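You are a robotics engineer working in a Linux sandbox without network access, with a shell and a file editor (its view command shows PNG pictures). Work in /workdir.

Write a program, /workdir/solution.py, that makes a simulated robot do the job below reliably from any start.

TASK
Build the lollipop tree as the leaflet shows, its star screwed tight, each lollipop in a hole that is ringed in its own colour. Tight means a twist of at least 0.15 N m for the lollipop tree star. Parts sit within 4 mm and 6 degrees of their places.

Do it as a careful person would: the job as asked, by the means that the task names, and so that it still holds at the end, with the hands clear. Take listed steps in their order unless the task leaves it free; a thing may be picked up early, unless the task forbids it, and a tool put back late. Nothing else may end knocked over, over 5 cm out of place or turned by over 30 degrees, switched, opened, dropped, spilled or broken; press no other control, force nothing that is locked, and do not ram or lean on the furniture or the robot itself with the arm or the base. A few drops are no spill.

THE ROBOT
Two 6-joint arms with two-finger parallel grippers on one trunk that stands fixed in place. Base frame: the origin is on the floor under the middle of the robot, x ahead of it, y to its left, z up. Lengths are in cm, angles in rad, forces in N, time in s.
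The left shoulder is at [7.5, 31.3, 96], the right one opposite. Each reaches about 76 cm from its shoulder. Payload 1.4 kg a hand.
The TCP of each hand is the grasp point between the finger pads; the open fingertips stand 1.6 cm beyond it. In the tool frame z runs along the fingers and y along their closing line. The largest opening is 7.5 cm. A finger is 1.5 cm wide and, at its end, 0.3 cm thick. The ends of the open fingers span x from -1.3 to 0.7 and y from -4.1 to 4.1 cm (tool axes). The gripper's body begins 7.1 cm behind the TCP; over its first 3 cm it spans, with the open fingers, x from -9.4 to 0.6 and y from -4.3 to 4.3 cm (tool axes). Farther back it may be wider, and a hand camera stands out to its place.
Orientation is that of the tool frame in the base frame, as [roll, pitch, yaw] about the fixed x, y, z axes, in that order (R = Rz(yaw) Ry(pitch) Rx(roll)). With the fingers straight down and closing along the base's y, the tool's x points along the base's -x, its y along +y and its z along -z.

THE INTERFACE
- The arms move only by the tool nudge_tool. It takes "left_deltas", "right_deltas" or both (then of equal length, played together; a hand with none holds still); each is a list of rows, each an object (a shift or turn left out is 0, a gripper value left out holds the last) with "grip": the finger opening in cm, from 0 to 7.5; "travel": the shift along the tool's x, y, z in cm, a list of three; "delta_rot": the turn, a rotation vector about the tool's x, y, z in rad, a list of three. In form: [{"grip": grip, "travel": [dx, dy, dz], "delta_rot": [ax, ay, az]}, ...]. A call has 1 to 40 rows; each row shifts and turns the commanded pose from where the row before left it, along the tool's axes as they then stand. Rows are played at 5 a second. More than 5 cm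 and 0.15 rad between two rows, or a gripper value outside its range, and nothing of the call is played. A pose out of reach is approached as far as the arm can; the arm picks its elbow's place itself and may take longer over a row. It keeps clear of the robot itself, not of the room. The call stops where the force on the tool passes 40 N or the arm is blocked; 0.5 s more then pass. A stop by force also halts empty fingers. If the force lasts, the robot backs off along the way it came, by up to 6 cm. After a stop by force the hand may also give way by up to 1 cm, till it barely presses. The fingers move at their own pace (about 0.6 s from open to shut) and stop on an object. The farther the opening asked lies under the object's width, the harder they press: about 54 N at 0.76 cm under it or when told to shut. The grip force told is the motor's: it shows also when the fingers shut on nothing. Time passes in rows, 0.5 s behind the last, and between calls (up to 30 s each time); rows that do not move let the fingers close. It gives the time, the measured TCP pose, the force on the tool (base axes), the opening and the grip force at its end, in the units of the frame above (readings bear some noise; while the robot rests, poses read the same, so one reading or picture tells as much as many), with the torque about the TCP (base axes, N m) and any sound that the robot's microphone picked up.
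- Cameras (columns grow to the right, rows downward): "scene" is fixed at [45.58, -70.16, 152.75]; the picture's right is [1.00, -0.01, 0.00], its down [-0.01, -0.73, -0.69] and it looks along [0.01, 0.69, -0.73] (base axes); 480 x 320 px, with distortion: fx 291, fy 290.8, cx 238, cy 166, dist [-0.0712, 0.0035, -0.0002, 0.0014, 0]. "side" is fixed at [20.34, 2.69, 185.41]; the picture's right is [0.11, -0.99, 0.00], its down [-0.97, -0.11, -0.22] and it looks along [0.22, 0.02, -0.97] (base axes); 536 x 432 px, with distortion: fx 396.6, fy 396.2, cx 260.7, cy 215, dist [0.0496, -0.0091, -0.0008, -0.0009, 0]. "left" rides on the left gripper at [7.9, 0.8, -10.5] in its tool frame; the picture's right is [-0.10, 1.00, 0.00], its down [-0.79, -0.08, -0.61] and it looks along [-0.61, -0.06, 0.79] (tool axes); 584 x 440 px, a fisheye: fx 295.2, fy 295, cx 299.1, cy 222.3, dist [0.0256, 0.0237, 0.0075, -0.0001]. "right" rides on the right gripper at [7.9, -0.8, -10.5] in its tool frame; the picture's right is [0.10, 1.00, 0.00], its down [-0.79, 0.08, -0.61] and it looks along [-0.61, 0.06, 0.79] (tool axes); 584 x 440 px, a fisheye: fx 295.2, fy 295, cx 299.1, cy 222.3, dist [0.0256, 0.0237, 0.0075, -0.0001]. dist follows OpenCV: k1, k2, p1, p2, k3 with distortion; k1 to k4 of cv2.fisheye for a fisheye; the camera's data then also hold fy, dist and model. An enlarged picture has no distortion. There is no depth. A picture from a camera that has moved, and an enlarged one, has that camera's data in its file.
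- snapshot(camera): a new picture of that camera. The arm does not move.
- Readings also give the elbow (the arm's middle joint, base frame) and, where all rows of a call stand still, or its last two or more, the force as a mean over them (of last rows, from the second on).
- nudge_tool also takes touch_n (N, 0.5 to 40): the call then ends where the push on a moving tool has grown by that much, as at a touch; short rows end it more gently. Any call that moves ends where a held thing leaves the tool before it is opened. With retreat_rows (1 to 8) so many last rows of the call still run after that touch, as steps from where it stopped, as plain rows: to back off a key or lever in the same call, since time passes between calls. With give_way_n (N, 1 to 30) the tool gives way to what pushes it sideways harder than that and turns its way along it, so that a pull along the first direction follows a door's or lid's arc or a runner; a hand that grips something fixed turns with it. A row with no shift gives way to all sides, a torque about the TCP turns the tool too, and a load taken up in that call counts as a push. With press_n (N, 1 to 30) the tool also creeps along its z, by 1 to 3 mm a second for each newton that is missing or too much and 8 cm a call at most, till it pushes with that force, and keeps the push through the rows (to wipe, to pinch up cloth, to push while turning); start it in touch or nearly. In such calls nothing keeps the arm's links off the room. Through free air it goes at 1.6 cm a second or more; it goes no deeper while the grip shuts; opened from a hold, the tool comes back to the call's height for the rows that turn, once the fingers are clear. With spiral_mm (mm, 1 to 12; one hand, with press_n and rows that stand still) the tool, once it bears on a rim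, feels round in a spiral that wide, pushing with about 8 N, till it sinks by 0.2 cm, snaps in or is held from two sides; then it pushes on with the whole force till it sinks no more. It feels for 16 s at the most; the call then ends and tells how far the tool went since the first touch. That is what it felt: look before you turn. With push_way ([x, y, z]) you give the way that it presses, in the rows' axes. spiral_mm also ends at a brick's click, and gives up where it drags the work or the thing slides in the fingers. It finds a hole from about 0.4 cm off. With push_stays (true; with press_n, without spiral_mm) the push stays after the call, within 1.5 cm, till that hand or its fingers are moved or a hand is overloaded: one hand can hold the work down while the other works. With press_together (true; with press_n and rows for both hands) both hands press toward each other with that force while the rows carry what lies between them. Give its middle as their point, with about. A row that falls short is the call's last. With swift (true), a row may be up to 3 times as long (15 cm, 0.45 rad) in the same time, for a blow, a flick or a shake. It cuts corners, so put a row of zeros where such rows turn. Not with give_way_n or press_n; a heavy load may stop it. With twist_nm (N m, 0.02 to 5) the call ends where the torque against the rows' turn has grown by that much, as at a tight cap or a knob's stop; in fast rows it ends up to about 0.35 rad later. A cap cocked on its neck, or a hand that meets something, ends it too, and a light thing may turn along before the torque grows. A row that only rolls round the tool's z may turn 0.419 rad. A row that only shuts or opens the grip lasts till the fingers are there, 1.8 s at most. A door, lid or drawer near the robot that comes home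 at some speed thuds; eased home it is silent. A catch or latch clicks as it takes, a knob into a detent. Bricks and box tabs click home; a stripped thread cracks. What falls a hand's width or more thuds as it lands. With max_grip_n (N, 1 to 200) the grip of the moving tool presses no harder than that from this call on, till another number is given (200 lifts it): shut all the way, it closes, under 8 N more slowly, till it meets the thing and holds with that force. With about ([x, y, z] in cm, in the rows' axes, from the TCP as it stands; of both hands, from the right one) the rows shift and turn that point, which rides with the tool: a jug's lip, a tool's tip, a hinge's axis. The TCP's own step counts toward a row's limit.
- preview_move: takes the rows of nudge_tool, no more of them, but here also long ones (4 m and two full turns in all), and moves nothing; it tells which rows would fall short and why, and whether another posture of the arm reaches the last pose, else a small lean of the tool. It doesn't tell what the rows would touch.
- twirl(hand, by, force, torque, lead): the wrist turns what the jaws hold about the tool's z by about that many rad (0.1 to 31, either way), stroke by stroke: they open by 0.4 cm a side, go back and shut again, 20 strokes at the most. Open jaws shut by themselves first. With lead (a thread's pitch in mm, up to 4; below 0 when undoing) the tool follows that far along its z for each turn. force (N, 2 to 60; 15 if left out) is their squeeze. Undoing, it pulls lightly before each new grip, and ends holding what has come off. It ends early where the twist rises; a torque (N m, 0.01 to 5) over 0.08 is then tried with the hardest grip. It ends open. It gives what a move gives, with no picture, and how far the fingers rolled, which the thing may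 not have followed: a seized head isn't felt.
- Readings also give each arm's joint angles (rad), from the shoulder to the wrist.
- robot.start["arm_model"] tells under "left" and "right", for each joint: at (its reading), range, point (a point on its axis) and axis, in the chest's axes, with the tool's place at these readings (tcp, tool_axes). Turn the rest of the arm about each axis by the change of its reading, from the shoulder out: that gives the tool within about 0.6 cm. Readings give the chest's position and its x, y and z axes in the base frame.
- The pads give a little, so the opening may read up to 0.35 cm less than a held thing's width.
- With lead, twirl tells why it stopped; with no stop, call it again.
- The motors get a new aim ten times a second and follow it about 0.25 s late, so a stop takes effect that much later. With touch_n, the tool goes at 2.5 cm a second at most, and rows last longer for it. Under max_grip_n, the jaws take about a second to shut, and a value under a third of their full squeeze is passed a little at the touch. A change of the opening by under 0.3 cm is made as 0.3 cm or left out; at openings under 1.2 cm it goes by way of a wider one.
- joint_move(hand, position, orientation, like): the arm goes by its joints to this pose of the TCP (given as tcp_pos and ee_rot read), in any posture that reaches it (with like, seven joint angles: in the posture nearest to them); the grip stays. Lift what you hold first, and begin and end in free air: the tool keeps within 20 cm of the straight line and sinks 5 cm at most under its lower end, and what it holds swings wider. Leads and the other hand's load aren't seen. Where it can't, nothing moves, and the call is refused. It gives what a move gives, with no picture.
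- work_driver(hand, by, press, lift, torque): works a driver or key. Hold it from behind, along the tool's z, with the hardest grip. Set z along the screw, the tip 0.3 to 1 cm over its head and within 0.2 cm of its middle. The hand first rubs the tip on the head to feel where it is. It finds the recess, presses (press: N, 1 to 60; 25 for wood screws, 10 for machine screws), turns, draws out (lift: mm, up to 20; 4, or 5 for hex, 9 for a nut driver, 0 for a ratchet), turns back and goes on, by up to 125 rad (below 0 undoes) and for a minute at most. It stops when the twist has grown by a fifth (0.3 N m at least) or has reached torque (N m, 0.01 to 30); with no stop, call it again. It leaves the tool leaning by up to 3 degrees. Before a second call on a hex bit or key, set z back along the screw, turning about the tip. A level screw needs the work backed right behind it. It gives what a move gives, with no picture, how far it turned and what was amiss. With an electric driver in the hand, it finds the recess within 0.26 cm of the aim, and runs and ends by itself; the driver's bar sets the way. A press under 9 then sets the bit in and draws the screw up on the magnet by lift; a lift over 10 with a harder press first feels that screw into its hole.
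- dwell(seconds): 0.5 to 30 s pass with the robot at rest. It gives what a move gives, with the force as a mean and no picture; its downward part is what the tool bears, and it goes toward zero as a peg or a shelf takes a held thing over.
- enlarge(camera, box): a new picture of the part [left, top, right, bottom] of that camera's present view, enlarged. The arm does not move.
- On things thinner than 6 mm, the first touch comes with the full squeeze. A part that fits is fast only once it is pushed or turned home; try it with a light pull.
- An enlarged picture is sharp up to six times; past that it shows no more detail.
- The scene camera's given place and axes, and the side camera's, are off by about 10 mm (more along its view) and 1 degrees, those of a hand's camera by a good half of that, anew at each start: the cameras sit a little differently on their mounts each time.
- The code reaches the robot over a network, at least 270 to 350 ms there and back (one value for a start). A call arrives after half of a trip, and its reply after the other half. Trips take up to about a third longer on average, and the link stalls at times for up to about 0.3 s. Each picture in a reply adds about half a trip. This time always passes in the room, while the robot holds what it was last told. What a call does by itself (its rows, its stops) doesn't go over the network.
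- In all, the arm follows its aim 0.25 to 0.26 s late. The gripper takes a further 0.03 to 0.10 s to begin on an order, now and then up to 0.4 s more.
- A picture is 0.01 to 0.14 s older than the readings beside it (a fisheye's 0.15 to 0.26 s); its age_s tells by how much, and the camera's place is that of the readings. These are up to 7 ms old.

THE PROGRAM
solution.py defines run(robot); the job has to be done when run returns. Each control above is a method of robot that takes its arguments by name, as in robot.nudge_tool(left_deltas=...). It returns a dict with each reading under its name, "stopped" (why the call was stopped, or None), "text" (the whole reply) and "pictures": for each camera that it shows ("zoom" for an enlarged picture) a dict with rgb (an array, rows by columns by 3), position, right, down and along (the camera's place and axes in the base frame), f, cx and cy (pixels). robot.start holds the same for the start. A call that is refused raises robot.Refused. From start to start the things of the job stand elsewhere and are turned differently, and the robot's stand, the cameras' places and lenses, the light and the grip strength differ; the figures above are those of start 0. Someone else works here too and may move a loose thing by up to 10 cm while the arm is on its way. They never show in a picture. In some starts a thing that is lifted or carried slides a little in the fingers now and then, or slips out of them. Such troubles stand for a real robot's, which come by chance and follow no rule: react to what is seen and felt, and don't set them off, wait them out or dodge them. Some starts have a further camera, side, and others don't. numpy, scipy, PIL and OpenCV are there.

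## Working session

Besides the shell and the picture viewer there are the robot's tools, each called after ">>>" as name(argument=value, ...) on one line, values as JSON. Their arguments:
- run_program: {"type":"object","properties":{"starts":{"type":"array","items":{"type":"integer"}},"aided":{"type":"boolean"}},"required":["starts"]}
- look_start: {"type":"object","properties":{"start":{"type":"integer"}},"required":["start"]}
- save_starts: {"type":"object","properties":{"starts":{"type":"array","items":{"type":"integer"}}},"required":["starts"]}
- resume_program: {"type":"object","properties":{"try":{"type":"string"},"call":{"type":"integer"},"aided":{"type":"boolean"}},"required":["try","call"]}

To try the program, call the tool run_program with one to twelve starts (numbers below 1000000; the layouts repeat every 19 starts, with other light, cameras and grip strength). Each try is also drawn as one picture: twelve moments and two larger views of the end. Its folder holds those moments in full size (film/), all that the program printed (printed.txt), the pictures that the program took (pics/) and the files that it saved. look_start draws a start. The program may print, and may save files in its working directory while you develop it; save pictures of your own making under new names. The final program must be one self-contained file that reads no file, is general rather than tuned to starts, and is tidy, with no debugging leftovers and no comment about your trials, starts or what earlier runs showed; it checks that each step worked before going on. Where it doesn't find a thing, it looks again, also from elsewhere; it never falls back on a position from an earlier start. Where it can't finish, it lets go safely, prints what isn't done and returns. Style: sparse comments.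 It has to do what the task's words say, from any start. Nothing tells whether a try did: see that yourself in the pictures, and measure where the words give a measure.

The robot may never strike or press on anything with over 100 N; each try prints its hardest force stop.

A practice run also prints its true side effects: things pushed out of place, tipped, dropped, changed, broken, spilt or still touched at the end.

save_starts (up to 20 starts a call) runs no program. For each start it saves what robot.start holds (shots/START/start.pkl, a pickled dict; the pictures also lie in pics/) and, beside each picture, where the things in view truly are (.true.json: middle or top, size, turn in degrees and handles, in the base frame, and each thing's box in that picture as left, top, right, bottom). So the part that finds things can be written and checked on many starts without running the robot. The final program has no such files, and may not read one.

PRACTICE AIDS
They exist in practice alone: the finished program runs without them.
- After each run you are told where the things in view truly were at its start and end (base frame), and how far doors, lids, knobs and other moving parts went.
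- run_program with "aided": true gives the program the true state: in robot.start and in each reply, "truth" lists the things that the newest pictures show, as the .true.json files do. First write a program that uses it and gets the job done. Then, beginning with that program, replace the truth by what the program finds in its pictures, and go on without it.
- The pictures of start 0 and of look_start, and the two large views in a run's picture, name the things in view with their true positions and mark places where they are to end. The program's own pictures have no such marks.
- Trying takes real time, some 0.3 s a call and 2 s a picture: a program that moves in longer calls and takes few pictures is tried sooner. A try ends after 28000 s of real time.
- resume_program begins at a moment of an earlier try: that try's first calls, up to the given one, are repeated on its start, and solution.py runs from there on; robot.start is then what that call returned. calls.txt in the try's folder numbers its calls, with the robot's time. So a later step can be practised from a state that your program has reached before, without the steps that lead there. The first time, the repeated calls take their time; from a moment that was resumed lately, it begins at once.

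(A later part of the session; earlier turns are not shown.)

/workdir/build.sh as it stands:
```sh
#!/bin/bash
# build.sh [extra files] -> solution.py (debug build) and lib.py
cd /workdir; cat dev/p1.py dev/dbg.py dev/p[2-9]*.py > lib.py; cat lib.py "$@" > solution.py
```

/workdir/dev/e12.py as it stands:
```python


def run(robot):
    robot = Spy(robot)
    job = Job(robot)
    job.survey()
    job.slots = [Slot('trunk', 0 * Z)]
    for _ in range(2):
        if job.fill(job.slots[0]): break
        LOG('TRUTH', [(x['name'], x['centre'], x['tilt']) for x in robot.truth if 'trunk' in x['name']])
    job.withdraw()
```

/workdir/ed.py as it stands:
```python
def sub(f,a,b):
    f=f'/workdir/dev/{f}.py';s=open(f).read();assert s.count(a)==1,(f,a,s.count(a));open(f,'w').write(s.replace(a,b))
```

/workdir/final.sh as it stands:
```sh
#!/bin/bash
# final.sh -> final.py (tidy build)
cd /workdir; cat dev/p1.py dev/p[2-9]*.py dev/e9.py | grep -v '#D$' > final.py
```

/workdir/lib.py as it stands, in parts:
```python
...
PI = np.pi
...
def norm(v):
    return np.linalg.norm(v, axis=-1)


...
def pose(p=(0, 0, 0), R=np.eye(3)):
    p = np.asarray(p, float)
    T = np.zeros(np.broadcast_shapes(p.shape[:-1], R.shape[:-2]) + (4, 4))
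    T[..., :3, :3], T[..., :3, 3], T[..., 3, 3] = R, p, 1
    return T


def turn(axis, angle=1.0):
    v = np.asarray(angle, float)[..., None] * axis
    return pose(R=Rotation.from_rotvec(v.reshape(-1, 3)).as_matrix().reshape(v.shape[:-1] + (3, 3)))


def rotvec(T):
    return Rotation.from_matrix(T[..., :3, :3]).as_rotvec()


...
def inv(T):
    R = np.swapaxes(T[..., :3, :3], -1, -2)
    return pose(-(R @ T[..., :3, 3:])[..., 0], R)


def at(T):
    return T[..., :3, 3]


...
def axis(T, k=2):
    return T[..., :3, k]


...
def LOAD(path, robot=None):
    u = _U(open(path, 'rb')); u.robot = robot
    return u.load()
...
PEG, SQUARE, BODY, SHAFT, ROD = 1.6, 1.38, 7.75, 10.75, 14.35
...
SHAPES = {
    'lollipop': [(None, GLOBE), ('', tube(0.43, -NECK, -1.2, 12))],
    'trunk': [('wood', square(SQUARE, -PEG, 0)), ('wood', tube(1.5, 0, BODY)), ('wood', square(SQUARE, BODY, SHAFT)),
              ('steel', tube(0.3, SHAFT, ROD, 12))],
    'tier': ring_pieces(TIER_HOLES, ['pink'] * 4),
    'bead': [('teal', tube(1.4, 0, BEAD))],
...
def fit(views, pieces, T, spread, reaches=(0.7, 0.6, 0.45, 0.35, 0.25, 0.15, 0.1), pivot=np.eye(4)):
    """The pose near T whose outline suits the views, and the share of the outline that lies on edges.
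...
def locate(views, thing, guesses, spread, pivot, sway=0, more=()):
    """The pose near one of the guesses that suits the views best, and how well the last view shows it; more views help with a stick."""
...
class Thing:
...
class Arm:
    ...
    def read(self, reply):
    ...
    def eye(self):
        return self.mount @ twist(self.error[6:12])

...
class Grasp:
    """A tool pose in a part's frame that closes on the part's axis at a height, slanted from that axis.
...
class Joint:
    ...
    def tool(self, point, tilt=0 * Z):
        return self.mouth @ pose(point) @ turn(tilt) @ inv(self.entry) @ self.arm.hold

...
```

```bash
cd /workdir; export OMP_NUM_THREADS=1 OPENBLAS_NUM_THREADS=1; cat > t45.py <<'E'
import os,re,glob,sys,pickle
os.environ['OFF']='1'
exec(open('lib.py').read())
LOG=lambda *a:0
C=pickle.load(open('trunkcases.pkl','rb'))
full=Thing('trunk',np.eye(4)).pieces
def variant(name):
    if name=='A': return full,[.2,.1,.2,.08,.15,.08]
    wood=full[:3]+[('',full[3][1])]
    if name=='B': return wood,[.2,.1,.2,.08,.15,.08]
    if name=='C': return full[:2]+[('',full[2][1]),('',full[3][1])],[.2,.1,.2,.08,.15,.08]
    if name=='D': return full[:2]+[('',full[2][1]),('',full[3][1])],[.1,.1,.1,.02,.15,.02]
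    if name=='E': return full,[.1,.1,.1,.015,.15,.015]
names=sys.argv[1:]
state={}; ims=[]
for d,n,zone,fresh,v,q,f in C:
    view,shapes=LOAD(f); T=shapes[0][1]; M=inv(view.tool)@T
    if fresh:
        slant=round(np.degrees(np.arctan2(-v[1][0],-v[1][2]))/10)*10
        g=Grasp('shaft',SQUARE,9.4,slant,.3)
        cands=[inv(turn(Z,k*PI/2)@g.G) for k in range(4)]
        N=min(cands,key=lambda c:norm(rotvec(c@inv(M))))
        state={k:N for k in names}; print()
    out=f'{d} {n} {slant}'
    for k in names:
        pieces,spread=variant(k)
        H=inv(state[k])
        T,quality=fit([view],pieces,view.tool@state[k],np.array(spread),pivot=H@pose(g.point))
        state[k]=inv(view.tool)@T
        out+=f' | {k} {at(state[k])-at(N)} {np.degrees(rotvec(state[k]@inv(N))).round(1)} {quality:.2f}'
    print(out)
E
python t45.py A B D E
```

```text
057_start0 132 90 | A [-0.15 -0.1  -0.03] [-0.2  0.3 -0.4] 0.84 | B [-0.15 -0.1  -0.02] [-0.   0.2 -0.5] 0.82 | D [-0.13 -0.1   0.01] [-0.  -0.1 -0.4] 0.93 | E [-0.13 -0.1  -0.03] [-0.   0.2 -0.4] 0.81
057_start0 135 90 | A [-0.16 -0.09  0.01] [-0.1 -0.  -0.3] 0.79 | B [-0.16 -0.1   0.07] [ 0.9 -0.6 -0.4] 0.80 | D [-0.16 -0.09  0.06] [ 0.1 -0.5 -0.4] 0.94 | E [-0.15 -0.09  0.01] [-0.  -0.  -0.3] 0.79

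057_start0 169 40 | A [-0.   -0.08 -0.05] [ 0.4 -0.1 -0.1] 0.54 | B [-0.   -0.08 -0.05] [ 0.3 -0.1 -0.2] 0.94 | D [-0.   -0.07 -0.01] [ 0.2 -0.  -0.2] 0.94 | E [-0.   -0.07 -0.02] [ 0.2  0.  -0.2] 0.54
057_start0 175 40 | A [-0.01 -0.06 -0.05] [0.4 0.1 0. ] 0.45 | B [-0.01 -0.07  0.15] [ 0.4 -0.8 -0.2] 0.84 | D [-0.01 -0.06 -0.03] [ 0.2  0.1 -0.2] 0.79 | E [-0.01 -0.06 -0.04] [ 0.2  0.1 -0.2] 0.46

057_start15 148 40 | A [-0.08  0.02 -0.09] [1.  0.6 0.3] 0.71 | B [-0.09  0.05 -0.08] [-1.   0.5 -1.4] 0.76 | D [-0.07  0.05  0.1 ] [ 0.  -0.6 -0.1] 0.81 | E [-0.07  0.03 -0.07] [ 0.4  0.  -0.3] 0.67
057_start15 154 40 | A [-0.07  0.03 -0.14] [0.9 1.1 0.5] 0.75 | B [-0.06  0.04 -0.14] [-0.8  0.9 -1.2] 0.76 | D [-0.06  0.05  0.08] [ 0.1 -0.4 -0.1] 0.77 | E [-0.06  0.03 -0.12] [ 0.2  0.4 -0.1] 0.70

057_start2 134 40 | A [-0.06 -0.02 -0.03] [ 0.7 -0.4  0.1] 0.65 | B [-0.06 -0.02 -0.03] [ 0.9 -0.4  0.3] 0.86 | D [-0.06 -0.01 -0.02] [ 0.3 -0.2 -0.2] 0.90 | E [-0.06 -0.01 -0.01] [ 0.4 -0.3 -0.2] 0.59
057_start2 138 40 | A [-0.06 -0.03 -0.07] [ 0.7  0.1 -0.4] 0.57 | B [-0.06 -0.02 -0.04] [ 0.6  0.  -0.3] 0.85 | D [-0.06 -0.02 -0.03] [ 0.4 -0.1 -0.4] 0.88 | E [-0.06 -0.02 -0.03] [ 0.6 -0.2 -0.4] 0.56
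057_start2 145 40 | A [-0.05 -0.04 -0.11] [ 0.3  0.4 -1.3] 0.48 | B [-0.06 -0.02 -0.09] [-0.   0.5 -1.3] 0.83 | D [-0.05 -0.02 -0.06] [ 0.6  0.1 -0.6] 0.88 | E [-0.05 -0.03 -0.06] [ 0.8  0.  -0.6] 0.54

057_start7 131 30 | A [-0.09 -0.11  0.03] [-0.2 -0.4 -0.8] 0.60 | B [-0.08 -0.11  0.02] [-0.2 -0.3 -0.7] 0.87 | D [-0.08 -0.11  0.03] [ 0.1 -0.4 -0.1] 0.93 | E [-0.08 -0.11  0.03] [ 0.1 -0.4 -0.1] 0.61
057_start7 135 30 | A [-0.07 -0.16  0.09] [ 0.5 -0.   0.1] 0.48 | B [-0.07 -0.17  0.04] [ 0.3  0.1 -0.5] 0.76 | D [-0.07 -0.15  0.03] [ 0.3 -0.3 -0.3] 0.75 | E [-0.06 -0.16  0.02] [ 0.3 -0.2 -0.2] 0.49

058_start10 131 30 | A [-0.07 -0.01 -0.03] [ 0.4 -0.2 -0.2] 0.67 | B [-0.07  0.   -0.03] [ 0.2 -0.3 -0.4] 0.84 | D [-0.07  0.    0.  ] [ 0.2 -0.4 -0.2] 0.89 | E [-0.07  0.   -0.  ] [ 0.2 -0.3 -0.1] 0.66
058_start10 135 30 | A [-0.04 -0.14 -0.  ] [2.  0.1 0. ] 0.56 | B [-0.04 -0.03 -0.07] [ 0.4 -0.  -0.6] 0.76 | D [-0.04 -0.03 -0.03] [ 0.5 -0.1 -0.3] 0.82 | E [-0.04 -0.1  -0.01] [ 1.2 -0.1 -0.7] 0.49
058_start10 142 30 | A [-0.05 -0.15  0.01] [ 2.1 -0.  -0.3] 0.66 | B [-0.04 -0.05 -0.08] [ 0.4 -0.1 -1.1] 0.75 | D [-0.04 -0.04 -0.06] [ 0.6 -0.  -0.5] 0.85 | E [-0.05 -0.16 -0.  ] [ 1.7 -0.1 -1. ] 0.66
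058_start10 149 30 | A [-0.03 -0.16 -0.01] [ 2.2  0.2 -0.2] 0.61 | B [-0.02 -0.06 -0.1 ] [ 0.8 -0.  -0.4] 0.74 | D [-0.03 -0.06 -0.07] [ 0.7  0.1 -0.5] 0.80 | E [-0.03 -0.16 -0.01] [ 1.8  0.  -1. ] 0.59

058_start5 151 40 | A [ 0.22  0.02 -0.06] [-0.1  1.2 -0.3] 0.50 | B [ 0.22  0.03 -0.14] [0.5 1.6 0.5] 0.73 | D [ 0.22  0.03 -0.17] [0.  1.7 0. ] 0.68 | E [ 0.22  0.02 -0.15] [ 0.1  1.6 -0. ] 0.51
058_start5 157 40 | A [ 0.24  0.04 -0.09] [-0.   0.8 -0.3] 0.64 | B [ 0.24  0.04 -0.09] [1.4 1.  1.3] 0.94 | D [ 0.23  0.05 -0.14] [-0.1  1.5  0.1] 0.80 | E [ 0.23  0.04 -0.1 ] [ 0.2  1.4 -0.2] 0.63

060_start14 151 40 | A [-0.18  0.04 -0.1 ] [ 0.3 -0.3  0.2] 0.66 | B [-0.18  0.05 -0.1 ] [-0.  -0.4 -0. ] 0.91 | D [-0.19  0.06  0.15] [-0.1 -1.5  0.1] 0.86 | E [-0.19  0.05  0.09] [ 0.  -1.2 -0. ] 0.64
060_start14 157 40 | A [-0.2   0.03  0.07] [ 0.4 -1.   0.9] 0.45 | B [-0.2  -0.01  0.07] [ 1.  -1.1  0.8] 0.74 | D [-0.2   0.    0.16] [ 0.  -1.5  0. ] 0.73 | E [-0.19  0.03  0.08] [-0.1 -1.1  0.2] 0.45
060_start14 165 40 | A [-0.2   0.01  0.09] [ 0.3 -1.   0.6] 0.46 | B [-0.19  0.01  0.09] [ 0.9 -1.1  1. ] 0.73 | D [-0.19  0.01  0.17] [ 0.  -1.5  0.1] 0.73 | E [-0.2   0.01  0.08] [-0.1 -1.1  0.1] 0.46
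060_start14 167 40 | A [-0.2   0.02  0.1 ] [ 0.3 -1.   0.7] 0.52 | B [-0.2   0.03  0.09] [ 0.4 -1.1  0.9] 0.87 | D [-0.2   0.03  0.18] [-0.1 -1.6  0.3] 0.84 | E [-0.2   0.02  0.09] [-0.1 -1.2  0.2] 0.52

060_start17 131 30 | A [ 0.02 -0.08 -0.04] [0.8 0.4 0.6] 0.52 | B [ 0.03 -0.04 -0.07] [0.9 0.3 1.5] 0.81 | D [ 0.02 -0.04 -0.04] [-0.   0.2  0. ] 0.89 | E [ 0.02 -0.06 -0.04] [ 0.1  0.3 -0.1] 0.53
060_start17 135 30 | A [ 0.04 -0.08 -0.05] [1.8 0.8 1.4] 0.48 | B [ 0.04 -0.05 -0.08] [1.  0.4 1.7] 0.71 | D [ 0.04 -0.05 -0.06] [-0.   0.4  0.1] 0.73 | E [ 0.04 -0.06 -0.07] [ 0.1  0.4 -0. ] 0.47
060_start17 141 30 | A [ 0.03 -0.07 -0.02] [2.4 0.9 2.2] 0.66 | B [ 0.05 -0.07 -0.12] [1.  0.2 1.5] 0.78 | D [ 0.04 -0.06 -0.05] [-0.   0.3  0.1] 0.76 | E [ 0.04 -0.1  -0.08] [ 0.9  0.6 -0.4] 0.61

060_start18 129 30 | A [ 0.08 -0.09 -0.09] [ 0.9  0.9 -0.9] 0.41 | B [ 0.09  0.06 -0.08] [-0.3  0.8 -0.1] 0.53 | D [ 0.09  0.02 -0.05] [ 0.   0.6 -0.1] 0.47 | E [ 0.09  0.04 -0.07] [-0.1  0.7  0.1] 0.38
060_start18 133 30 | A [ 0.28 -0.09 -0.21] [ 0.9  2.4 -1.1] 0.51 | B [ 0.29 -0.02 -0.22] [-0.1  2.2 -0.7] 0.66 | D [ 0.29 -0.03 -0.18] [ 0.2  2.  -0.3] 0.63 | E [ 0.29 -0.02 -0.21] [ 0.2  2.2 -0.1] 0.47

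060_start3 129 30 | A [ 0.02 -0.12 -0.02] [1.6 0.1 0.6] 0.54 | B [ 0.02 -0.09 -0.01] [1.  0.1 0.6] 0.79 | D [ 0.02 -0.09  0.  ] [ 0.5  0.  -0.2] 0.88 | E [ 0.01 -0.09  0.  ] [ 0.5  0.  -0.2] 0.43
060_start3 133 30 | A [ 0.02 -0.09  0.03] [1.4 0.1 1. ] 0.53 | B [ 0.02 -0.1   0.03] [1.  0.1 0.5] 0.90 | D [ 0.02 -0.1   0.02] [ 0.5  0.  -0.2] 0.90 | E [ 0.02 -0.1   0.02] [ 0.5  0.  -0.2] 0.57

060_start4 129 30 | A [-0.07 -0.01 -0.05] [ 0.  -0.5 -0. ] 0.43 | B [-0.07 -0.01 -0.05] [-0.1 -0.5 -0.1] 0.70 | D [-0.08 -0.01  0.01] [-0.1 -0.5 -0. ] 0.75 | E [-0.08 -0.01  0.01] [-0.  -0.5 -0. ] 0.46
060_start4 133 30 | A [-0.08 -0.04  0.  ] [ 0.5 -0.1  0.7] 0.49 | B [-0.08 -0.03 -0.01] [-0.1 -0.2 -0. ] 0.84 | D [-0.07 -0.04  0.01] [-0.  -0.4  0. ] 0.86 | E [-0.07 -0.04 -0.  ] [-0.  -0.3  0. ] 0.48

060_start8 131 30 | A [0.05 0.08 0.02] [-0.8  0.1 -0.7] 0.66 | B [0.05 0.08 0.02] [-0.8  0.1 -0.9] 0.82 | D [0.04 0.08 0.  ] [-0.2  0.1  0. ] 0.89 | E [0.04 0.07 0.  ] [-0.1  0.2  0. ] 0.63
060_start8 135 30 | A [ 0.06 -0.08  0.04] [ 0.5  0.3 -1.6] 0.54 | B [ 0.07  0.06 -0.02] [-0.8  0.3 -1.1] 0.80 | D [ 0.07  0.06 -0.02] [-0.2  0.4 -0.1] 0.82 | E [ 0.07  0.05 -0.01] [-0.   0.3 -0.1] 0.47
060_start8 137 30 | A [ 0.06 -0.08  0.08] [ 1.2  0.2 -0.8] 0.56 | B [ 0.07  0.05 -0.02] [-0.4  0.3 -0.7] 0.79 | D [ 0.07  0.05 -0.02] [-0.   0.3 -0.2] 0.84 | E [ 0.07  0.03 -0.01] [ 0.1  0.3 -0.2] 0.47
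060_start8 144 30 | A [ 0.06 -0.09  0.11] [ 1.6  0.4 -0.1] 0.62 | B [ 0.07  0.01 -0.01] [-0.2  0.4 -1. ] 0.77 | D [ 0.07  0.01 -0.02] [ 0.2  0.3 -0.3] 0.79 | E [ 0.07 -0.02 -0.01] [ 0.5  0.3 -0.4] 0.53

066_start42 131 30 | A [ 0.48 -0.09 -0.32] [ 0.1  3.6 -1.8] 0.49 | B [ 0.47 -0.03 -0.28] [0.9 3.6 0.8] 0.58 | D [ 0.   -0.   -0.01] [-0.1 -0.1  0. ] 0.68 | E [ 0.48 -0.05 -0.3 ] [ 0.5  3.5 -0.2] 0.39
066_start42 135 30 | A [ 0.   -0.18  0.09] [ 2.1 -0.1 -2. ] 0.40 | B [ 0.   -0.03  0.08] [ 0.3 -0.1  0.4] 0.92 | D [ 0.01 -0.03  0.03] [-0.1 -0.3 -0.1] 0.88 | E [ 0.   -0.06  0.05] [ 0.4 -0.1 -0.2] 0.53
066_start42 137 30 | A [-0.01 -0.13  0.3 ] [ 2.1 -0.9 -1.9] 0.56 | B [ 0.01 -0.05  0.08] [ 0.4 -0.1  0.4] 0.90 | D [ 0.01 -0.05  0.05] [ 0.  -0.3 -0.1] 0.90 | E [ 0.01 -0.07  0.07] [ 0.4 -0.2 -0.2] 0.48
066_start42 144 30 | A [ 0.01 -0.12  0.41] [ 2.4 -1.  -1.5] 0.47 | B [ 0.04 -0.07  0.07] [0.7 0.  0.4] 0.78 | D [ 0.04 -0.05  0.06] [ 0.1 -0.2 -0.2] 0.81 | E [ 0.04 -0.06  0.07] [ 0.4 -0.1 -0.1] 0.48

066_start61 132 30 | A [ 0.33  0.05 -0.19] [0.6 2.6 1.5] 0.35 | B [ 0.33  0.05 -0.21] [0.1 2.6 0.7] 0.50 | D [ 0.33  0.05 -0.2 ] [-0.2  2.4  0.1] 0.48 | E [ 0.33  0.05 -0.19] [-0.2  2.4  0.1] 0.31
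066_start61 136 30 | A [-0.06  0.34  0.14] [-2.  -1.1  2.9] 0.36 | B [-0.07  0.03  0.2 ] [ 0.2 -0.9  0.6] 0.85 | D [-0.05  0.03  0.06] [ 0.  -0.5  0.1] 0.80 | E [-0.07  0.03  0.15] [-0.1 -0.9  0.1] 0.52
066_start61 138 30 | A [-0.05  0.04  0.17] [-1.9 -1.4  0.9] 0.48 | B [-0.07  0.02  0.23] [-0.2 -0.9 -0.4] 0.86 | D [-0.05  0.02  0.07] [ 0.1 -0.4 -0. ] 0.81 | E [-0.06  0.02  0.18] [-0. -1. -0.] 0.53
066_start61 151 30 | A [ 0.44  0.14 -0.03] [-3.1  1.4  0.6] 0.56 | B [0.42 0.1  0.36] [-0.6  0.5 -0.1] 0.89 | D [ 0.44  0.11 -0.21] [-0.3  3.   0.3] 0.73 | E [ 0.43  0.1  -0.11] [-0.3  2.5  0.2] 0.40
066_start61 153 30 | A [ 0.63  0.18 -0.07] [-3.4  2.3  0.6] 0.47 | B [0.61 0.11 0.26] [-0.4  1.9  0.1] 0.81 | D [ 0.62  0.1  -0.33] [-0.2  4.4  0.3] 0.72 | E [ 0.62  0.11 -0.21] [-0.1  3.8  0.1] 0.39
066_start61 160 30 | A [0.51 0.12 0.03] [-3.5  1.4 -0.3] 0.54 | B [0.48 0.12 0.36] [-0.6  1.1  0.1] 0.90 | D [ 0.5   0.12 -0.23] [-0.4  3.5  0.4] 0.82 | E [ 0.5   0.11 -0.12] [-0.3  2.9  0.2] 0.44
066_start61 167 30 | A [0.53 0.12 0.01] [-3.1  1.8  0.3] 0.51 | B [0.51 0.09 0.34] [-0.3  1.4  0.2] 0.91 | D [ 0.52  0.09 -0.23] [-0.3  3.6  0.3] 0.77 | E [ 0.52  0.09 -0.12] [-0.1  3.1  0.1] 0.43
066_start61 174 30 | A [0.62 0.29 0.03] [-3.8  2.1  0.7] 0.44 | B [0.48 0.08 0.38] [-0.4  1.4 -0.1] 0.89 | D [ 0.54  0.09 -0.23] [-0.2  3.8  0.4] 0.69 | E [ 0.51  0.07 -0.12] [0.1 3.  0. ] 0.43
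066_start61 181 30 | A [0.57 0.09 0.1 ] [-3.   1.7  0.1] 0.51 | B [0.54 0.07 0.33] [-0.3  1.9  0.1] 0.90 | D [ 0.56  0.08 -0.22] [-0.2  3.9  0.4] 0.80 | E [ 0.56  0.07 -0.14] [-0.1  3.4  0.1] 0.44
066_start61 191 30 | A [0.58 0.07 0.06] [-3.2  2.  -0.3] 0.49 | B [0.56 0.07 0.34] [-0.5  2.  -0.1] 0.92 | D [ 0.58  0.08 -0.21] [-0.2  4.   0.4] 0.77 | E [ 0.57  0.06 -0.15] [0.2 3.6 0. ] 0.46
066_start61 198 30 | A [0.58 0.2  0.1 ] [-3.8  1.9 -0.2] 0.43 | B [0.55 0.06 0.37] [-0.5  2.1 -0.5] 0.89 | D [ 0.57  0.06 -0.2 ] [-0.1  4.   0.4] 0.78 | E [ 0.57  0.06 -0.15] [0.2 3.6 0. ] 0.48

066_start80 133 30 | A [-0.1   0.    0.07] [ 0.2 -0.6  0.3] 0.43 | B [-0.1   0.01  0.06] [ 0.2 -0.6  0.5] 0.66 | D [-0.1   0.02  0.06] [-0.1 -0.7  0.1] 0.64 | E [-0.1   0.01  0.06] [ 0.  -0.7  0. ] 0.42
066_start80 137 30 | A [-0.41 -0.03  0.26] [ 0.4 -3.   0.1] 0.58 | B [-0.41 -0.    0.26] [ 0.2 -3.   0.4] 0.89 | D [-0.41 -0.    0.26] [ 0. -3.  0.] 0.90 | E [-0.41 -0.01  0.25] [ 0.2 -3.  -0. ] 0.57
066_start80 139 30 | A [-0.42 -0.08  0.29] [ 1.3 -2.6 -0.3] 0.52 | B [-0.41 -0.    0.26] [ 0.2 -3.1  0.1] 0.90 | D [-0.41 -0.    0.27] [ 0.1 -3.1 -0. ] 0.90 | E [-0.41  0.    0.27] [ 0.1 -3.1 -0. ] 0.58
```

```bash
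cd /workdir; export OMP_NUM_THREADS=1 OPENBLAS_NUM_THREADS=1; grep -n "\.pieces" dev/p*.py | grep -v '#D$' | cut -c1-170; cp -r dev dev_ctx13; python - <<'E'
from ed import sub
sub('p2c', """        self.pieces = [(self.colour if c is None else c, points) for c, points in SHAPES[kind]]
        self.holder, self.placed, self.failures = None, False, []
""", """        self.holder, self.placed, self.failures = None, False, []

    @property
    def pieces(self):
        """The shape to look for; the trunk's rod is left out while it lies between the fingers."""
        covered = self.holder and self.holder.grasp.zone == 'shaft'
        return [(self.colour if c is None else c, points) for c, points in SHAPES[self.kind] if not (covered and c == 'steel')]
""")
sub('dbg', "; x.pieces = Thing(x.kind, x.T, x.colour if x.kind == 'lollipop' else None).pieces", "")
E
grep -n "holder" dev/p*.py | grep -v '#D$' | cut -c1-190
```

```text
dev/p2b.py:182:    fits = [fit(views, thing.pieces, T, spread, pivot=pivot) for T in guesses]
dev/p2b.py:183:    T, quality = max(fits, key=lambda result: result[1] * (len(edges(views[-1], thing.pieces, result[0], 0.1)[0]) + 5))
dev/p2b.py:185:        quality = fit(views[-1:], thing.pieces, T, [0.05] * 3 + [1e-3] * 3, (0.1,))[1]
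dev/p2b.py:187:        way, evidence = aim_stick([*more, *views], thing.pieces, T, sway)
dev/p2b.py:191:            T = fit(views, thing.pieces, frame(at(T), -way, axis(T, 0)), BALL_SPREAD, (0.15, 0.1, 0.08))[0]
dev/p2c.py:14:        self.pieces = [(self.colour if c is None else c, points) for c, points in SHAPES[kind]]
dev/p2c.py:151:    pieces = thing.pieces + [('white', tube(STICK, -TIP, -NECK, 12))]
dev/p2c.py:165:            thing.T, thing.quality = fit(shown, thing.pieces, T, [0.4] * 3 + [0.12, 0.12, 0.3], (0.5, 0.4, 0.3, 0.2, 0.15, 0.1))
dev/p2c.py:236:    corners = np.vstack([p[::len(p) // 32 + 1] for _, p in thing.pieces]) - MIDDLE[kind] * Z
dev/p2b.py:189:        sure = evidence > (5 if swing > 0.3 else 2 if thing.holder and thing.holder.grasp.zone == 'stick' else 3)
dev/p2c.py:15:        self.holder, self.placed, self.failures = None, False, []
dev/p2c.py:23:        return axis(self.T)[2] > 0.97 and not self.holder
dev/p4.py:97:        return self.stand + self.fixtures + [s for t in self.things if not t.holder and t not in skip for s in solids_of(t)]
dev/p7.py:36:        pivot, sway = pose(MIDDLE[thing.kind] * Z), 0.1 if thing.holder else 0 if thing.upright else 0.04
dev/p7.py:90:        if not self.spot(arm, thing, views, 0.5) and not thing.holder:
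dev/p7.py:95:        goal = thing.T @ G @ pose(0.2 * Z * (grasp.zone == 'stick' and not thing.upright and not thing.holder))
dev/p7.py:99:            if thing.placed or thing.holder:
dev/p7.py:118:        if thing.holder:
dev/p7.py:119:            thing.holder.load = None
dev/p7.py:120:        thing.holder, arm.load, arm.grasp, arm.hold, arm.held_width = arm, thing, grasp, hold, width
dev/p7.py:125:            arm.load.holder, arm.load = None, None
dev/p7.py:247:            if not thing.holder:
dev/p7.py:249:            arm = thing.holder
dev/p8b.py:32:        guesses = np.array([at(inv(hole) @ thing.T) * [1, 1, 0]] if thing.holder else [0 * Z, *circle(4, 0.7)])
dev/p8b.py:33:        doubt = 0.2 if thing.holder else 0.5
dev/p8b.py:78:        arm = thing.holder
dev/p9.py:89:        arm = thing.holder
dev/p9.py:93:        if thing.holder:
dev/p9.py:94:            arm.load, thing.holder = None, None
dev/p9.py:152:        arm, slot.thing, thing.placed = thing.holder, None, False
dev/p9.py:174:        costs = [0 if t.holder else self.best_pick(t, outlook)[0] for t in loose]
dev/p9.py:176:        fallen = [k for k, t in enumerate(loose) if slot.kind == 'lollipop' and not t.holder and base_solid(self.base).distance(t.middle) < 2]
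dev/p9.py:185:        arm = thing.holder  File "<stdin>", line 8
    """The shape to look for; the trunk's rod is left out while it lies between the fingers."""
                                       ^
SyntaxError: unterminated string literal (detected at line 8)
```

```bash
cd /workdir; export OMP_NUM_THREADS=1 OPENBLAS_NUM_THREADS=1; python - <<'E'
from ed import sub
sub('p2c', '''        self.pieces = [(self.colour if c is None else c, points) for c, points in SHAPES[kind]]
        self.holder, self.placed, self.failures = None, False, []
''', '''        self.holder, self.placed, self.failures = None, False, []

    @property
    def pieces(self):
        """The shape to look for; the trunk's rod is left out while it lies between the fingers."""
        covered = self.holder and self.holder.grasp.zone == 'shaft'
        return [(self.colour if c is None else c, points) for c, points in SHAPES[self.kind] if not (covered and c == 'steel')]
''')
sub('dbg', "; x.pieces = Thing(x.kind, x.T, x.colour if x.kind == 'lollipop' else None).pieces", "")
E
./final.sh; diff final.py final_v1.py; cat > t46.py <<'E'
import os,re,glob,sys,pickle,types
os.environ['OFF']='1'
exec(open('lib.py').read())
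LOG=lambda *a:0
C=pickle.load(open('trunkcases.pkl','rb'))
for d,n,zone,fresh,v,q,f in C:
    view,shapes=LOAD(f); T=shapes[0][1]; M=inv(view.tool)@T
    if fresh:
        slant=round(np.degrees(np.arctan2(-v[1][0],-v[1][2]))/10)*10
        g=Grasp('shaft',SQUARE,9.4,slant,.3)
        S=N=min([inv(turn(Z,k*PI/2)@g.G) for k in range(4)],key=lambda c:norm(rotvec(c@inv(M))))
    t=Thing('trunk',view.tool@S); t.holder=types.SimpleNamespace(grasp=g)
    T,quality=locate([view],t,[t.T],np.array([.2,.1,.2,.08,.15,.08]),inv(S)@pose(g.point),.15)
    S=inv(view.tool)@T
    print(d,n,at(S)-at(N),np.degrees(rotvec(S@inv(N))).round(1),round(quality,2),q)
E
./build.sh dev/e12.py; python t46.py; OFF=1 python -c "exec(open('solution.py').read())"
```

```text
619a620
>         self.pieces = [(self.colour if c is None else c, points) for c, points in SHAPES[kind]]
621,626d621
< 
<     @property
<     def pieces(self):
<         """The shape to look for; the trunk's rod is left out while it lies between the fingers."""
<         covered = self.holder and self.holder.grasp.zone == 'shaft'
<         return [(self.colour if c is None else c, points) for c, points in SHAPES[self.kind] if not (covered and c == 'steel')]
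057_start0 132 [-0.15 -0.1  -0.03] [-0.2  0.3 -0.5] 0.82 0.85
057_start0 135 [-0.16 -0.1   0.04] [ 0.7 -0.3 -0.4] 0.79 0.79
057_start0 169 [-0.   -0.08 -0.05] [ 0.4 -0.1 -0.1] 0.95 0.56
057_start0 175 [-0.01 -0.07  0.16] [ 0.4 -0.8 -0.2] 0.85 0.46
057_start15 148 [-0.09  0.05 -0.07] [-1.2  0.5 -1.5] 0.77 0.65
057_start15 154 [-0.06  0.04 -0.12] [-0.9  0.8 -1.3] 0.76 0.72
057_start2 134 [-0.06 -0.02 -0.02] [ 0.9 -0.5  0.3] 0.85 0.65
057_start2 138 [-0.06 -0.02 -0.02] [ 0.6 -0.1 -0.3] 0.85 0.57
057_start2 145 [-0.06 -0.01 -0.03] [-0.   0.3 -1.2] 0.85 0.49
057_start7 131 [-0.09 -0.11  0.02] [-0.2 -0.3 -0.6] 0.84 0.63
057_start7 135 [-0.07 -0.15  0.05] [-0.1  0.1 -0.8] 0.77 0.48
058_start10 131 [-0.07  0.   -0.03] [ 0.2 -0.3 -0.4] 0.82 0.66
058_start10 135 [-0.07 -0.09  0.31] [ 0.9 -1.7 -0.5] 0.79 0.57
058_start10 142 [-0.05 -0.11  0.33] [ 1.4 -1.8 -0.2] 0.78 0.65
058_start10 149 [-0.04 -0.12  0.33] [ 2.  -1.7  0.7] 0.81 0.6
058_start5 151 [ 0.22  0.02 -0.06] [-0.1  1.2 -0.2] 0.73 0.54
058_start5 157 [ 0.24  0.04 -0.09] [ 0.1  0.8 -0.2] 0.93 0.65
060_start14 151 [-0.18  0.05 -0.09] [-0.  -0.5  0. ] 0.88 0.65
060_start14 157 [-0.2  -0.01  0.08] [ 0.9 -1.2  0.7] 0.73 0.45
060_start14 165 [-0.2   0.01  0.1 ] [ 0.7 -1.1  0.9] 0.73 0.49
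060_start14 167 [-0.2   0.03  0.09] [ 0.3 -1.1  0.8] 0.86 0.47
060_start17 131 [-0.01 -0.08  0.34] [ 0.4 -1.8  0.3] 0.81 0.63
060_start17 135 [ 0.01 -0.05  0.37] [ 0.6 -1.8  1.1] 0.82 0.52
060_start17 141 [ 0.02 -0.07  0.35] [ 0.5 -1.8  0.8] 0.84 0.65
060_start18 129 [ 0.09  0.06 -0.09] [-0.3  0.8 -0.2] 0.51 0.42
060_start18 133 [ 0.29 -0.02 -0.22] [-0.1  2.2 -0.7] 0.65 0.47
060_start3 129 [ 0.02 -0.09 -0.01] [1.1 0.  0.8] 0.82 0.48
060_start3 133 [ 0.02 -0.1   0.03] [1.1 0.1 0.6] 0.87 0.5
060_start4 129 [-0.07 -0.01 -0.04] [-0.1 -0.5 -0.1] 0.68 0.42
060_start4 133 [-0.07 -0.04 -0.01] [ 0.5 -0.2  0.9] 0.83 0.47
060_start8 131 [0.05 0.08 0.02] [-0.8  0.1 -0.9] 0.77 0.66
060_start8 135 [ 0.04 -0.    0.42] [ 0.  -1.6 -0.8] 0.79 0.53
060_start8 137 [ 0.05 -0.    0.46] [ 0.4 -1.7 -0.3] 0.79 0.57
060_start8 144 [ 0.05 -0.05  0.47] [ 0.7 -1.7 -0.4] 0.79 0.58
066_start42 131 [ 0.46 -0.03 -0.05] [1.1 2.6 1.2] 0.59 0.46
066_start42 135 [ 0.   -0.04  0.11] [ 0.4 -0.2  0.5] 0.87 0.41
066_start42 137 [ 0.   -0.05  0.09] [ 0.3 -0.1  0.3] 0.87 0.49
066_start42 144 [ 0.04 -0.07  0.08] [0.6 0.1 0.3] 0.8 0.46
066_start61 132 [ 0.32  0.02 -0.02] [0.7 1.8 1.3] 0.58 0.25
066_start61 136 [-0.06  0.03  0.22] [ 0.5 -0.8  1. ] 0.83 0.43
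066_start61 138 [-0.07  0.01  0.23] [ 0.1 -0.8 -0. ] 0.82 0.53
066_start61 151 [0.42 0.1  0.37] [-0.4  0.5  0.2] 0.84 0.52
066_start61 153 [0.61 0.11 0.27] [-0.3  2.   0.2] 0.79 0.48
066_start61 160 [0.48 0.12 0.36] [-0.5  1.2  0.2] 0.9 0.54
066_start61 167 [0.51 0.09 0.34] [-0.3  1.5  0.2] 0.88 0.52
066_start61 174 [0.48 0.08 0.38] [-0.4  1.4 -0.2] 0.88 0.45
066_start61 181 [0.54 0.07 0.34] [-0.3  2.  -0. ] 0.86 0.54
066_start61 191 [0.56 0.08 0.34] [-0.5  2.  -0.2] 0.9 0.51
066_start61 198 [0.55 0.06 0.36] [-0.6  2.2 -0.5] 0.86 0.49
066_start80 133 [-0.11  0.01  0.21] [-0.  -1.4 -0. ] 0.64 0.43
066_start80 137 [-0.41 -0.    0.27] [ 0.1 -3.1 -0. ] 0.89 0.55
066_start80 139 [-0.41 -0.    0.26] [ 0.2 -3.2  0.1] 0.89 0.53
```

```bash
cd /workdir; export OMP_NUM_THREADS=1 OPENBLAS_NUM_THREADS=1; python - <<'E'
from ed import sub
sub('p2c', '''        """The shape to look for; the trunk's rod is left out while it lies between the fingers."""
        covered = self.holder and self.holder.grasp.zone == 'shaft'
        return [(self.colour if c is None else c, points) for c, points in SHAPES[self.kind] if not (covered and c == 'steel')]
''', '''        """The shape to look for; the trunk's rod gives no outline while it lies between the fingers."""
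        colours = {None: self.colour, 'steel': '' if self.holder and self.holder.grasp.zone == 'shaft' else 'steel'}
        return [(colours.get(c, c), points) for c, points in SHAPES[self.kind]]
''')
E
./final.sh; ./build.sh dev/e12.py; python t46.py | awk '{print}' | cut -c1-90 | sed -n '3,60p'; OFF=1 python -c "exec(open('solution.py').read())"
```

```text
057_start0 169 [-0.   -0.08 -0.05] [ 0.3 -0.1 -0.2] 0.94 0.56
057_start0 175 [-0.01 -0.07  0.15] [ 0.4 -0.8 -0.2] 0.84 0.46
057_start15 148 [-0.09  0.05 -0.08] [-1.   0.5 -1.4] 0.76 0.65
057_start15 154 [-0.06  0.04 -0.14] [-0.8  0.9 -1.2] 0.76 0.72
057_start2 134 [-0.06 -0.02 -0.03] [ 0.9 -0.4  0.3] 0.86 0.65
057_start2 138 [-0.06 -0.02 -0.04] [ 0.6  0.  -0.3] 0.85 0.57
057_start2 145 [-0.06 -0.02 -0.09] [-0.   0.5 -1.3] 0.83 0.49
057_start7 131 [-0.08 -0.11  0.02] [-0.2 -0.3 -0.7] 0.87 0.63
057_start7 135 [-0.07 -0.17  0.04] [ 0.3  0.1 -0.5] 0.76 0.48
058_start10 131 [-0.07  0.   -0.03] [ 0.2 -0.3 -0.4] 0.84 0.66
058_start10 135 [-0.04 -0.03 -0.07] [ 0.4 -0.  -0.6] 0.76 0.57
058_start10 142 [-0.04 -0.05 -0.08] [ 0.4 -0.1 -1.1] 0.75 0.65
058_start10 149 [-0.02 -0.06 -0.1 ] [ 0.8 -0.  -0.4] 0.74 0.6
058_start5 151 [ 0.22  0.03 -0.14] [0.5 1.6 0.5] 0.73 0.54
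058_start5 157 [ 0.24  0.04 -0.09] [1.4 1.  1.3] 0.94 0.65
060_start14 151 [-0.18  0.05 -0.1 ] [-0.  -0.4 -0. ] 0.91 0.65
060_start14 157 [-0.2  -0.01  0.07] [ 1.  -1.1  0.8] 0.74 0.45
060_start14 165 [-0.19  0.01  0.09] [ 0.9 -1.1  1. ] 0.73 0.49
060_start14 167 [-0.2   0.03  0.09] [ 0.4 -1.1  0.9] 0.87 0.47
060_start17 131 [ 0.03 -0.04 -0.07] [0.9 0.3 1.5] 0.81 0.63
060_start17 135 [ 0.04 -0.05 -0.08] [1.  0.4 1.7] 0.71 0.52
060_start17 141 [ 0.05 -0.07 -0.12] [1.  0.2 1.5] 0.78 0.65
060_start18 129 [ 0.09  0.06 -0.08] [-0.3  0.8 -0.1] 0.53 0.42
060_start18 133 [ 0.29 -0.02 -0.22] [-0.1  2.2 -0.7] 0.66 0.47
060_start3 129 [ 0.02 -0.09 -0.01] [1.  0.1 0.6] 0.79 0.48
060_start3 133 [ 0.02 -0.1   0.03] [1.  0.1 0.5] 0.9 0.5
060_start4 129 [-0.07 -0.01 -0.05] [-0.1 -0.5 -0.1] 0.7 0.42
060_start4 133 [-0.08 -0.03 -0.01] [-0.1 -0.2 -0. ] 0.84 0.47
060_start8 131 [0.05 0.08 0.02] [-0.8  0.1 -0.9] 0.82 0.66
060_start8 135 [ 0.07  0.06 -0.02] [-0.8  0.3 -1.1] 0.8 0.53
060_start8 137 [ 0.07  0.05 -0.02] [-0.4  0.3 -0.7] 0.79 0.57
060_start8 144 [ 0.07  0.01 -0.01] [-0.2  0.4 -1. ] 0.77 0.58
066_start42 131 [ 0.47 -0.03 -0.28] [0.9 3.6 0.8] 0.58 0.46
066_start42 135 [ 0.   -0.03  0.08] [ 0.3 -0.1  0.4] 0.92 0.41
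066_start42 137 [ 0.01 -0.05  0.08] [ 0.4 -0.1  0.4] 0.9 0.49
066_start42 144 [ 0.04 -0.07  0.07] [0.7 0.  0.4] 0.78 0.46
066_start61 132 [ 0.33  0.05 -0.21] [0.1 2.6 0.7] 0.5 0.25
066_start61 136 [-0.07  0.03  0.2 ] [ 0.2 -0.9  0.6] 0.85 0.43
066_start61 138 [-0.07  0.02  0.23] [-0.2 -0.9 -0.4] 0.86 0.53
066_start61 151 [0.42 0.1  0.36] [-0.6  0.5 -0.1] 0.89 0.52
066_start61 153 [0.61 0.11 0.26] [-0.4  1.9  0.1] 0.81 0.48
066_start61 160 [0.48 0.12 0.36] [-0.6  1.1  0.1] 0.9 0.54
066_start61 167 [0.51 0.09 0.34] [-0.3  1.4  0.2] 0.91 0.52
066_start61 174 [0.48 0.08 0.38] [-0.4  1.4 -0.1] 0.89 0.45
066_start61 181 [0.54 0.07 0.33] [-0.3  1.9  0.1] 0.9 0.54
066_start61 191 [0.56 0.07 0.34] [-0.5  2.  -0.1] 0.92 0.51
066_start61 198 [0.55 0.06 0.37] [-0.5  2.1 -0.5] 0.89 0.49
066_start80 133 [-0.1   0.01  0.06] [ 0.2 -0.6  0.5] 0.66 0.43
066_start80 137 [-0.41 -0.    0.26] [ 0.2 -3.   0.4] 0.89 0.55
066_start80 139 [-0.41 -0.    0.26] [ 0.2 -3.1  0.1] 0.9 0.53
```

```bash
cd /workdir; export OMP_NUM_THREADS=1 OPENBLAS_NUM_THREADS=1; cat > t47.py <<'E'
import os,re,glob,sys,pickle,types
os.environ['OFF']='1'
exec(open('lib.py').read())
LOG=lambda *a:0
C=pickle.load(open('trunkcases.pkl','rb'))
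sp=np.array([.2,.1,.2,.08,.15,.08])
cnt=0
for d,n,zone,fresh,v,q,f in C:
    view,shapes=LOAD(f); T=shapes[0][1]; M=inv(view.tool)@T
    if fresh:
        cnt=0
        slant=round(np.degrees(np.arctan2(-v[1][0],-v[1][2]))/10)*10
        g=Grasp('shaft',SQUARE,9.4,slant,.3)
        S=N=min([inv(turn(Z,k*PI/2)@g.G) for k in range(4)],key=lambda c:norm(rotvec(c@inv(M))))
    t=Thing('trunk',view.tool@S); t.holder=types.SimpleNamespace(grasp=g)
    pivot=inv(S)@pose(g.point)
    T0,q0=locate([view],t,[t.T],sp,pivot,.15)
    S=inv(view.tool)@T0; cnt+=1
    if cnt!=2 or slant>60: continue
    out=f'{d} {n} {q0:.2f}'
    tip=lambda T:at(T)-PEG*axis(T)
    for sw in (-.3,-.17,-.11,.11,.17,.3):
        E=T0@pivot@turn(Y,sw)@inv(pivot)
        T1,q1=locate([view],t,[E],sp,pivot,.15)
        slid = pose(0.8 * np.array([Z, -Z, axis(T1), -axis(T1)])) @ E
        T2,q2=locate([view],t,[*E@pivot@turn(Y,np.arange(-5,6)*.22)@inv(pivot),*slid],sp,pivot,.6)
        out+=f' | {norm(tip(T1)-tip(T0)):.1f} {q1:.2f} > {norm(tip(T2)-tip(T0)):.1f} {q2:.2f}'
    print(out)
E
time python t47.py
```

```text
057_start0 175 0.84 | 0.6 0.72 > 0.0 0.86 | 0.0 0.86 > 0.0 0.86 | 0.0 0.86 > 0.0 0.86 | 0.0 0.85 > 0.0 0.86 | 0.0 0.85 > 0.0 0.86 | 0.0 0.85 > 0.0 0.86
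057_start15 154 0.76 | 0.4 0.67 > 0.0 0.75 | 0.0 0.76 > 0.0 0.76 | 0.0 0.76 > 0.0 0.76 | 0.0 0.74 > 0.0 0.76 | 0.0 0.75 > 0.0 0.77 | 0.0 0.74 > 0.0 0.76
057_start2 138 0.85 | 0.8 0.72 > 0.0 0.85 | 0.8 0.72 > 0.0 0.85 | 0.7 0.74 > 0.0 0.85 | 0.0 0.85 > 1.1 0.75 | 0.1 0.84 > 0.0 0.85 | 0.0 0.86 > 0.0 0.86
057_start7 135 0.76 | 0.7 0.65 > 0.0 0.79 | 0.6 0.67 > 0.1 0.81 | 0.0 0.77 > 0.0 0.80 | 0.0 0.78 > 0.0 0.80 | 0.0 0.78 > 0.0 0.79 | 0.0 0.79 > 0.0 0.79
058_start10 135 0.76 | 0.5 0.67 > 1.0 0.73 | 0.0 0.77 > 0.9 0.72 | 0.0 0.76 > 0.9 0.76 | 0.0 0.77 > 0.9 0.73 | 0.0 0.77 > 0.8 0.71 | 0.0 0.75 > 0.0 0.77
058_start5 157 0.94 | 0.0 0.95 > 0.0 0.95 | 0.0 0.94 > 0.0 0.95 | 0.0 0.95 > 0.0 0.95 | 0.8 0.68 > 0.0 0.95 | 0.0 0.94 > 0.0 0.95 | 0.8 0.67 > 0.0 0.94
060_start14 157 0.74 | 0.8 0.66 > 1.1 0.71 | 0.8 0.65 > 1.1 0.72 | 0.8 0.64 > 1.1 0.71 | 0.0 0.73 > 1.1 0.72 | 0.0 0.74 > 1.1 0.70 | 0.0 0.75 > 0.0 0.75
060_start17 135 0.71 | 0.6 0.64 > 0.6 0.82 | 0.0 0.71 > 0.6 0.80 | 0.0 0.71 > 0.6 0.82 | 0.0 0.70 > 0.6 0.81 | 0.0 0.71 > 0.6 0.80 | 0.7 0.53 > 0.0 0.71
060_start18 133 0.66 | 0.7 0.68 > 0.3 0.81 | 0.3 0.83 > 0.3 0.83 | 0.3 0.83 > 0.3 0.83 | 0.0 0.66 > 0.3 0.83 | 0.0 0.67 > 0.0 0.68 | 0.0 0.69 > 0.3 0.83
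060_start3 133 0.90 | 0.7 0.70 > 0.0 0.90 | 0.0 0.91 > 0.0 0.91 | 0.0 0.90 > 0.0 0.89 | 0.0 0.89 > 0.0 0.89 | 0.0 0.90 > 0.0 0.90 | 0.0 0.89 > 0.0 0.90
060_start4 133 0.84 | 0.4 0.79 > 0.9 0.75 | 0.0 0.87 > 0.0 0.87 | 0.0 0.85 > 0.0 0.86 | 0.0 0.86 > 0.0 0.86 | 0.0 0.86 > 0.0 0.86 | 0.0 0.85 > 0.0 0.85
060_start8 135 0.80 | 0.5 0.68 > 0.0 0.80 | 0.0 0.78 > 0.0 0.79 | 0.0 0.77 > 0.0 0.80 | 0.0 0.79 > 0.0 0.80 | 0.0 0.80 > 0.0 0.80 | 0.0 0.80 > 0.0 0.80
066_start42 135 0.92 | 0.5 0.82 > 0.0 0.89 | 0.0 0.89 > 0.0 0.90 | 0.0 0.89 > 0.0 0.89 | 1.0 0.59 > 0.0 0.89 | 0.0 0.89 > 0.0 0.89 | 1.0 0.62 > 0.0 0.90
066_start61 136 0.85 | 0.4 0.65 > 0.0 0.85 | 0.0 0.87 > 0.0 0.87 | 0.0 0.86 > 0.0 0.86 | 1.2 0.48 > 0.0 0.86 | 1.2 0.47 > 0.0 0.87 | 1.2 0.47 > 0.0 0.87
066_start80 137 0.89 | 0.5 0.79 > 0.0 0.89 | 0.0 0.89 > 0.0 0.89 | 0.0 0.89 > 0.0 0.89 | 1.2 0.60 > 0.0 0.89 | 1.2 0.59 > 0.0 0.89 | 1.2 0.59 > 0.0 0.90
real	0m41.058s
user	0m40.393s
sys	0m0.215s
```

```bash
cd /workdir; export OMP_NUM_THREADS=1 OPENBLAS_NUM_THREADS=1; python - <<'E'
from ed import sub
sub('p7', '''        if quality <= 0.4:
            wide = self''', '''        if quality <= (0.65 if thing.kind == 'trunk' else 0.4):
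            wide = self''')
E
./final.sh; diff final.py final_v1.py; ./build.sh dev/e12.py; OFF=1 python -c "exec(open('solution.py').read())"
```

```text
619a620
>         self.pieces = [(self.colour if c is None else c, points) for c, points in SHAPES[kind]]
623,628d623
<     def pieces(self):
<         """The shape to look for; the trunk's rod gives no outline while it lies between the fingers."""
<         colours = {None: self.colour, 'steel': '' if self.holder and self.holder.grasp.zone == 'shaft' else 'steel'}
<         return [(colours.get(c, c), points) for c, points in SHAPES[self.kind]]
< 
<     @property
1789c1784
<         if quality <= (0.65 if thing.kind == 'trunk' else 0.4):
---
>         if quality <= 0.4:
```

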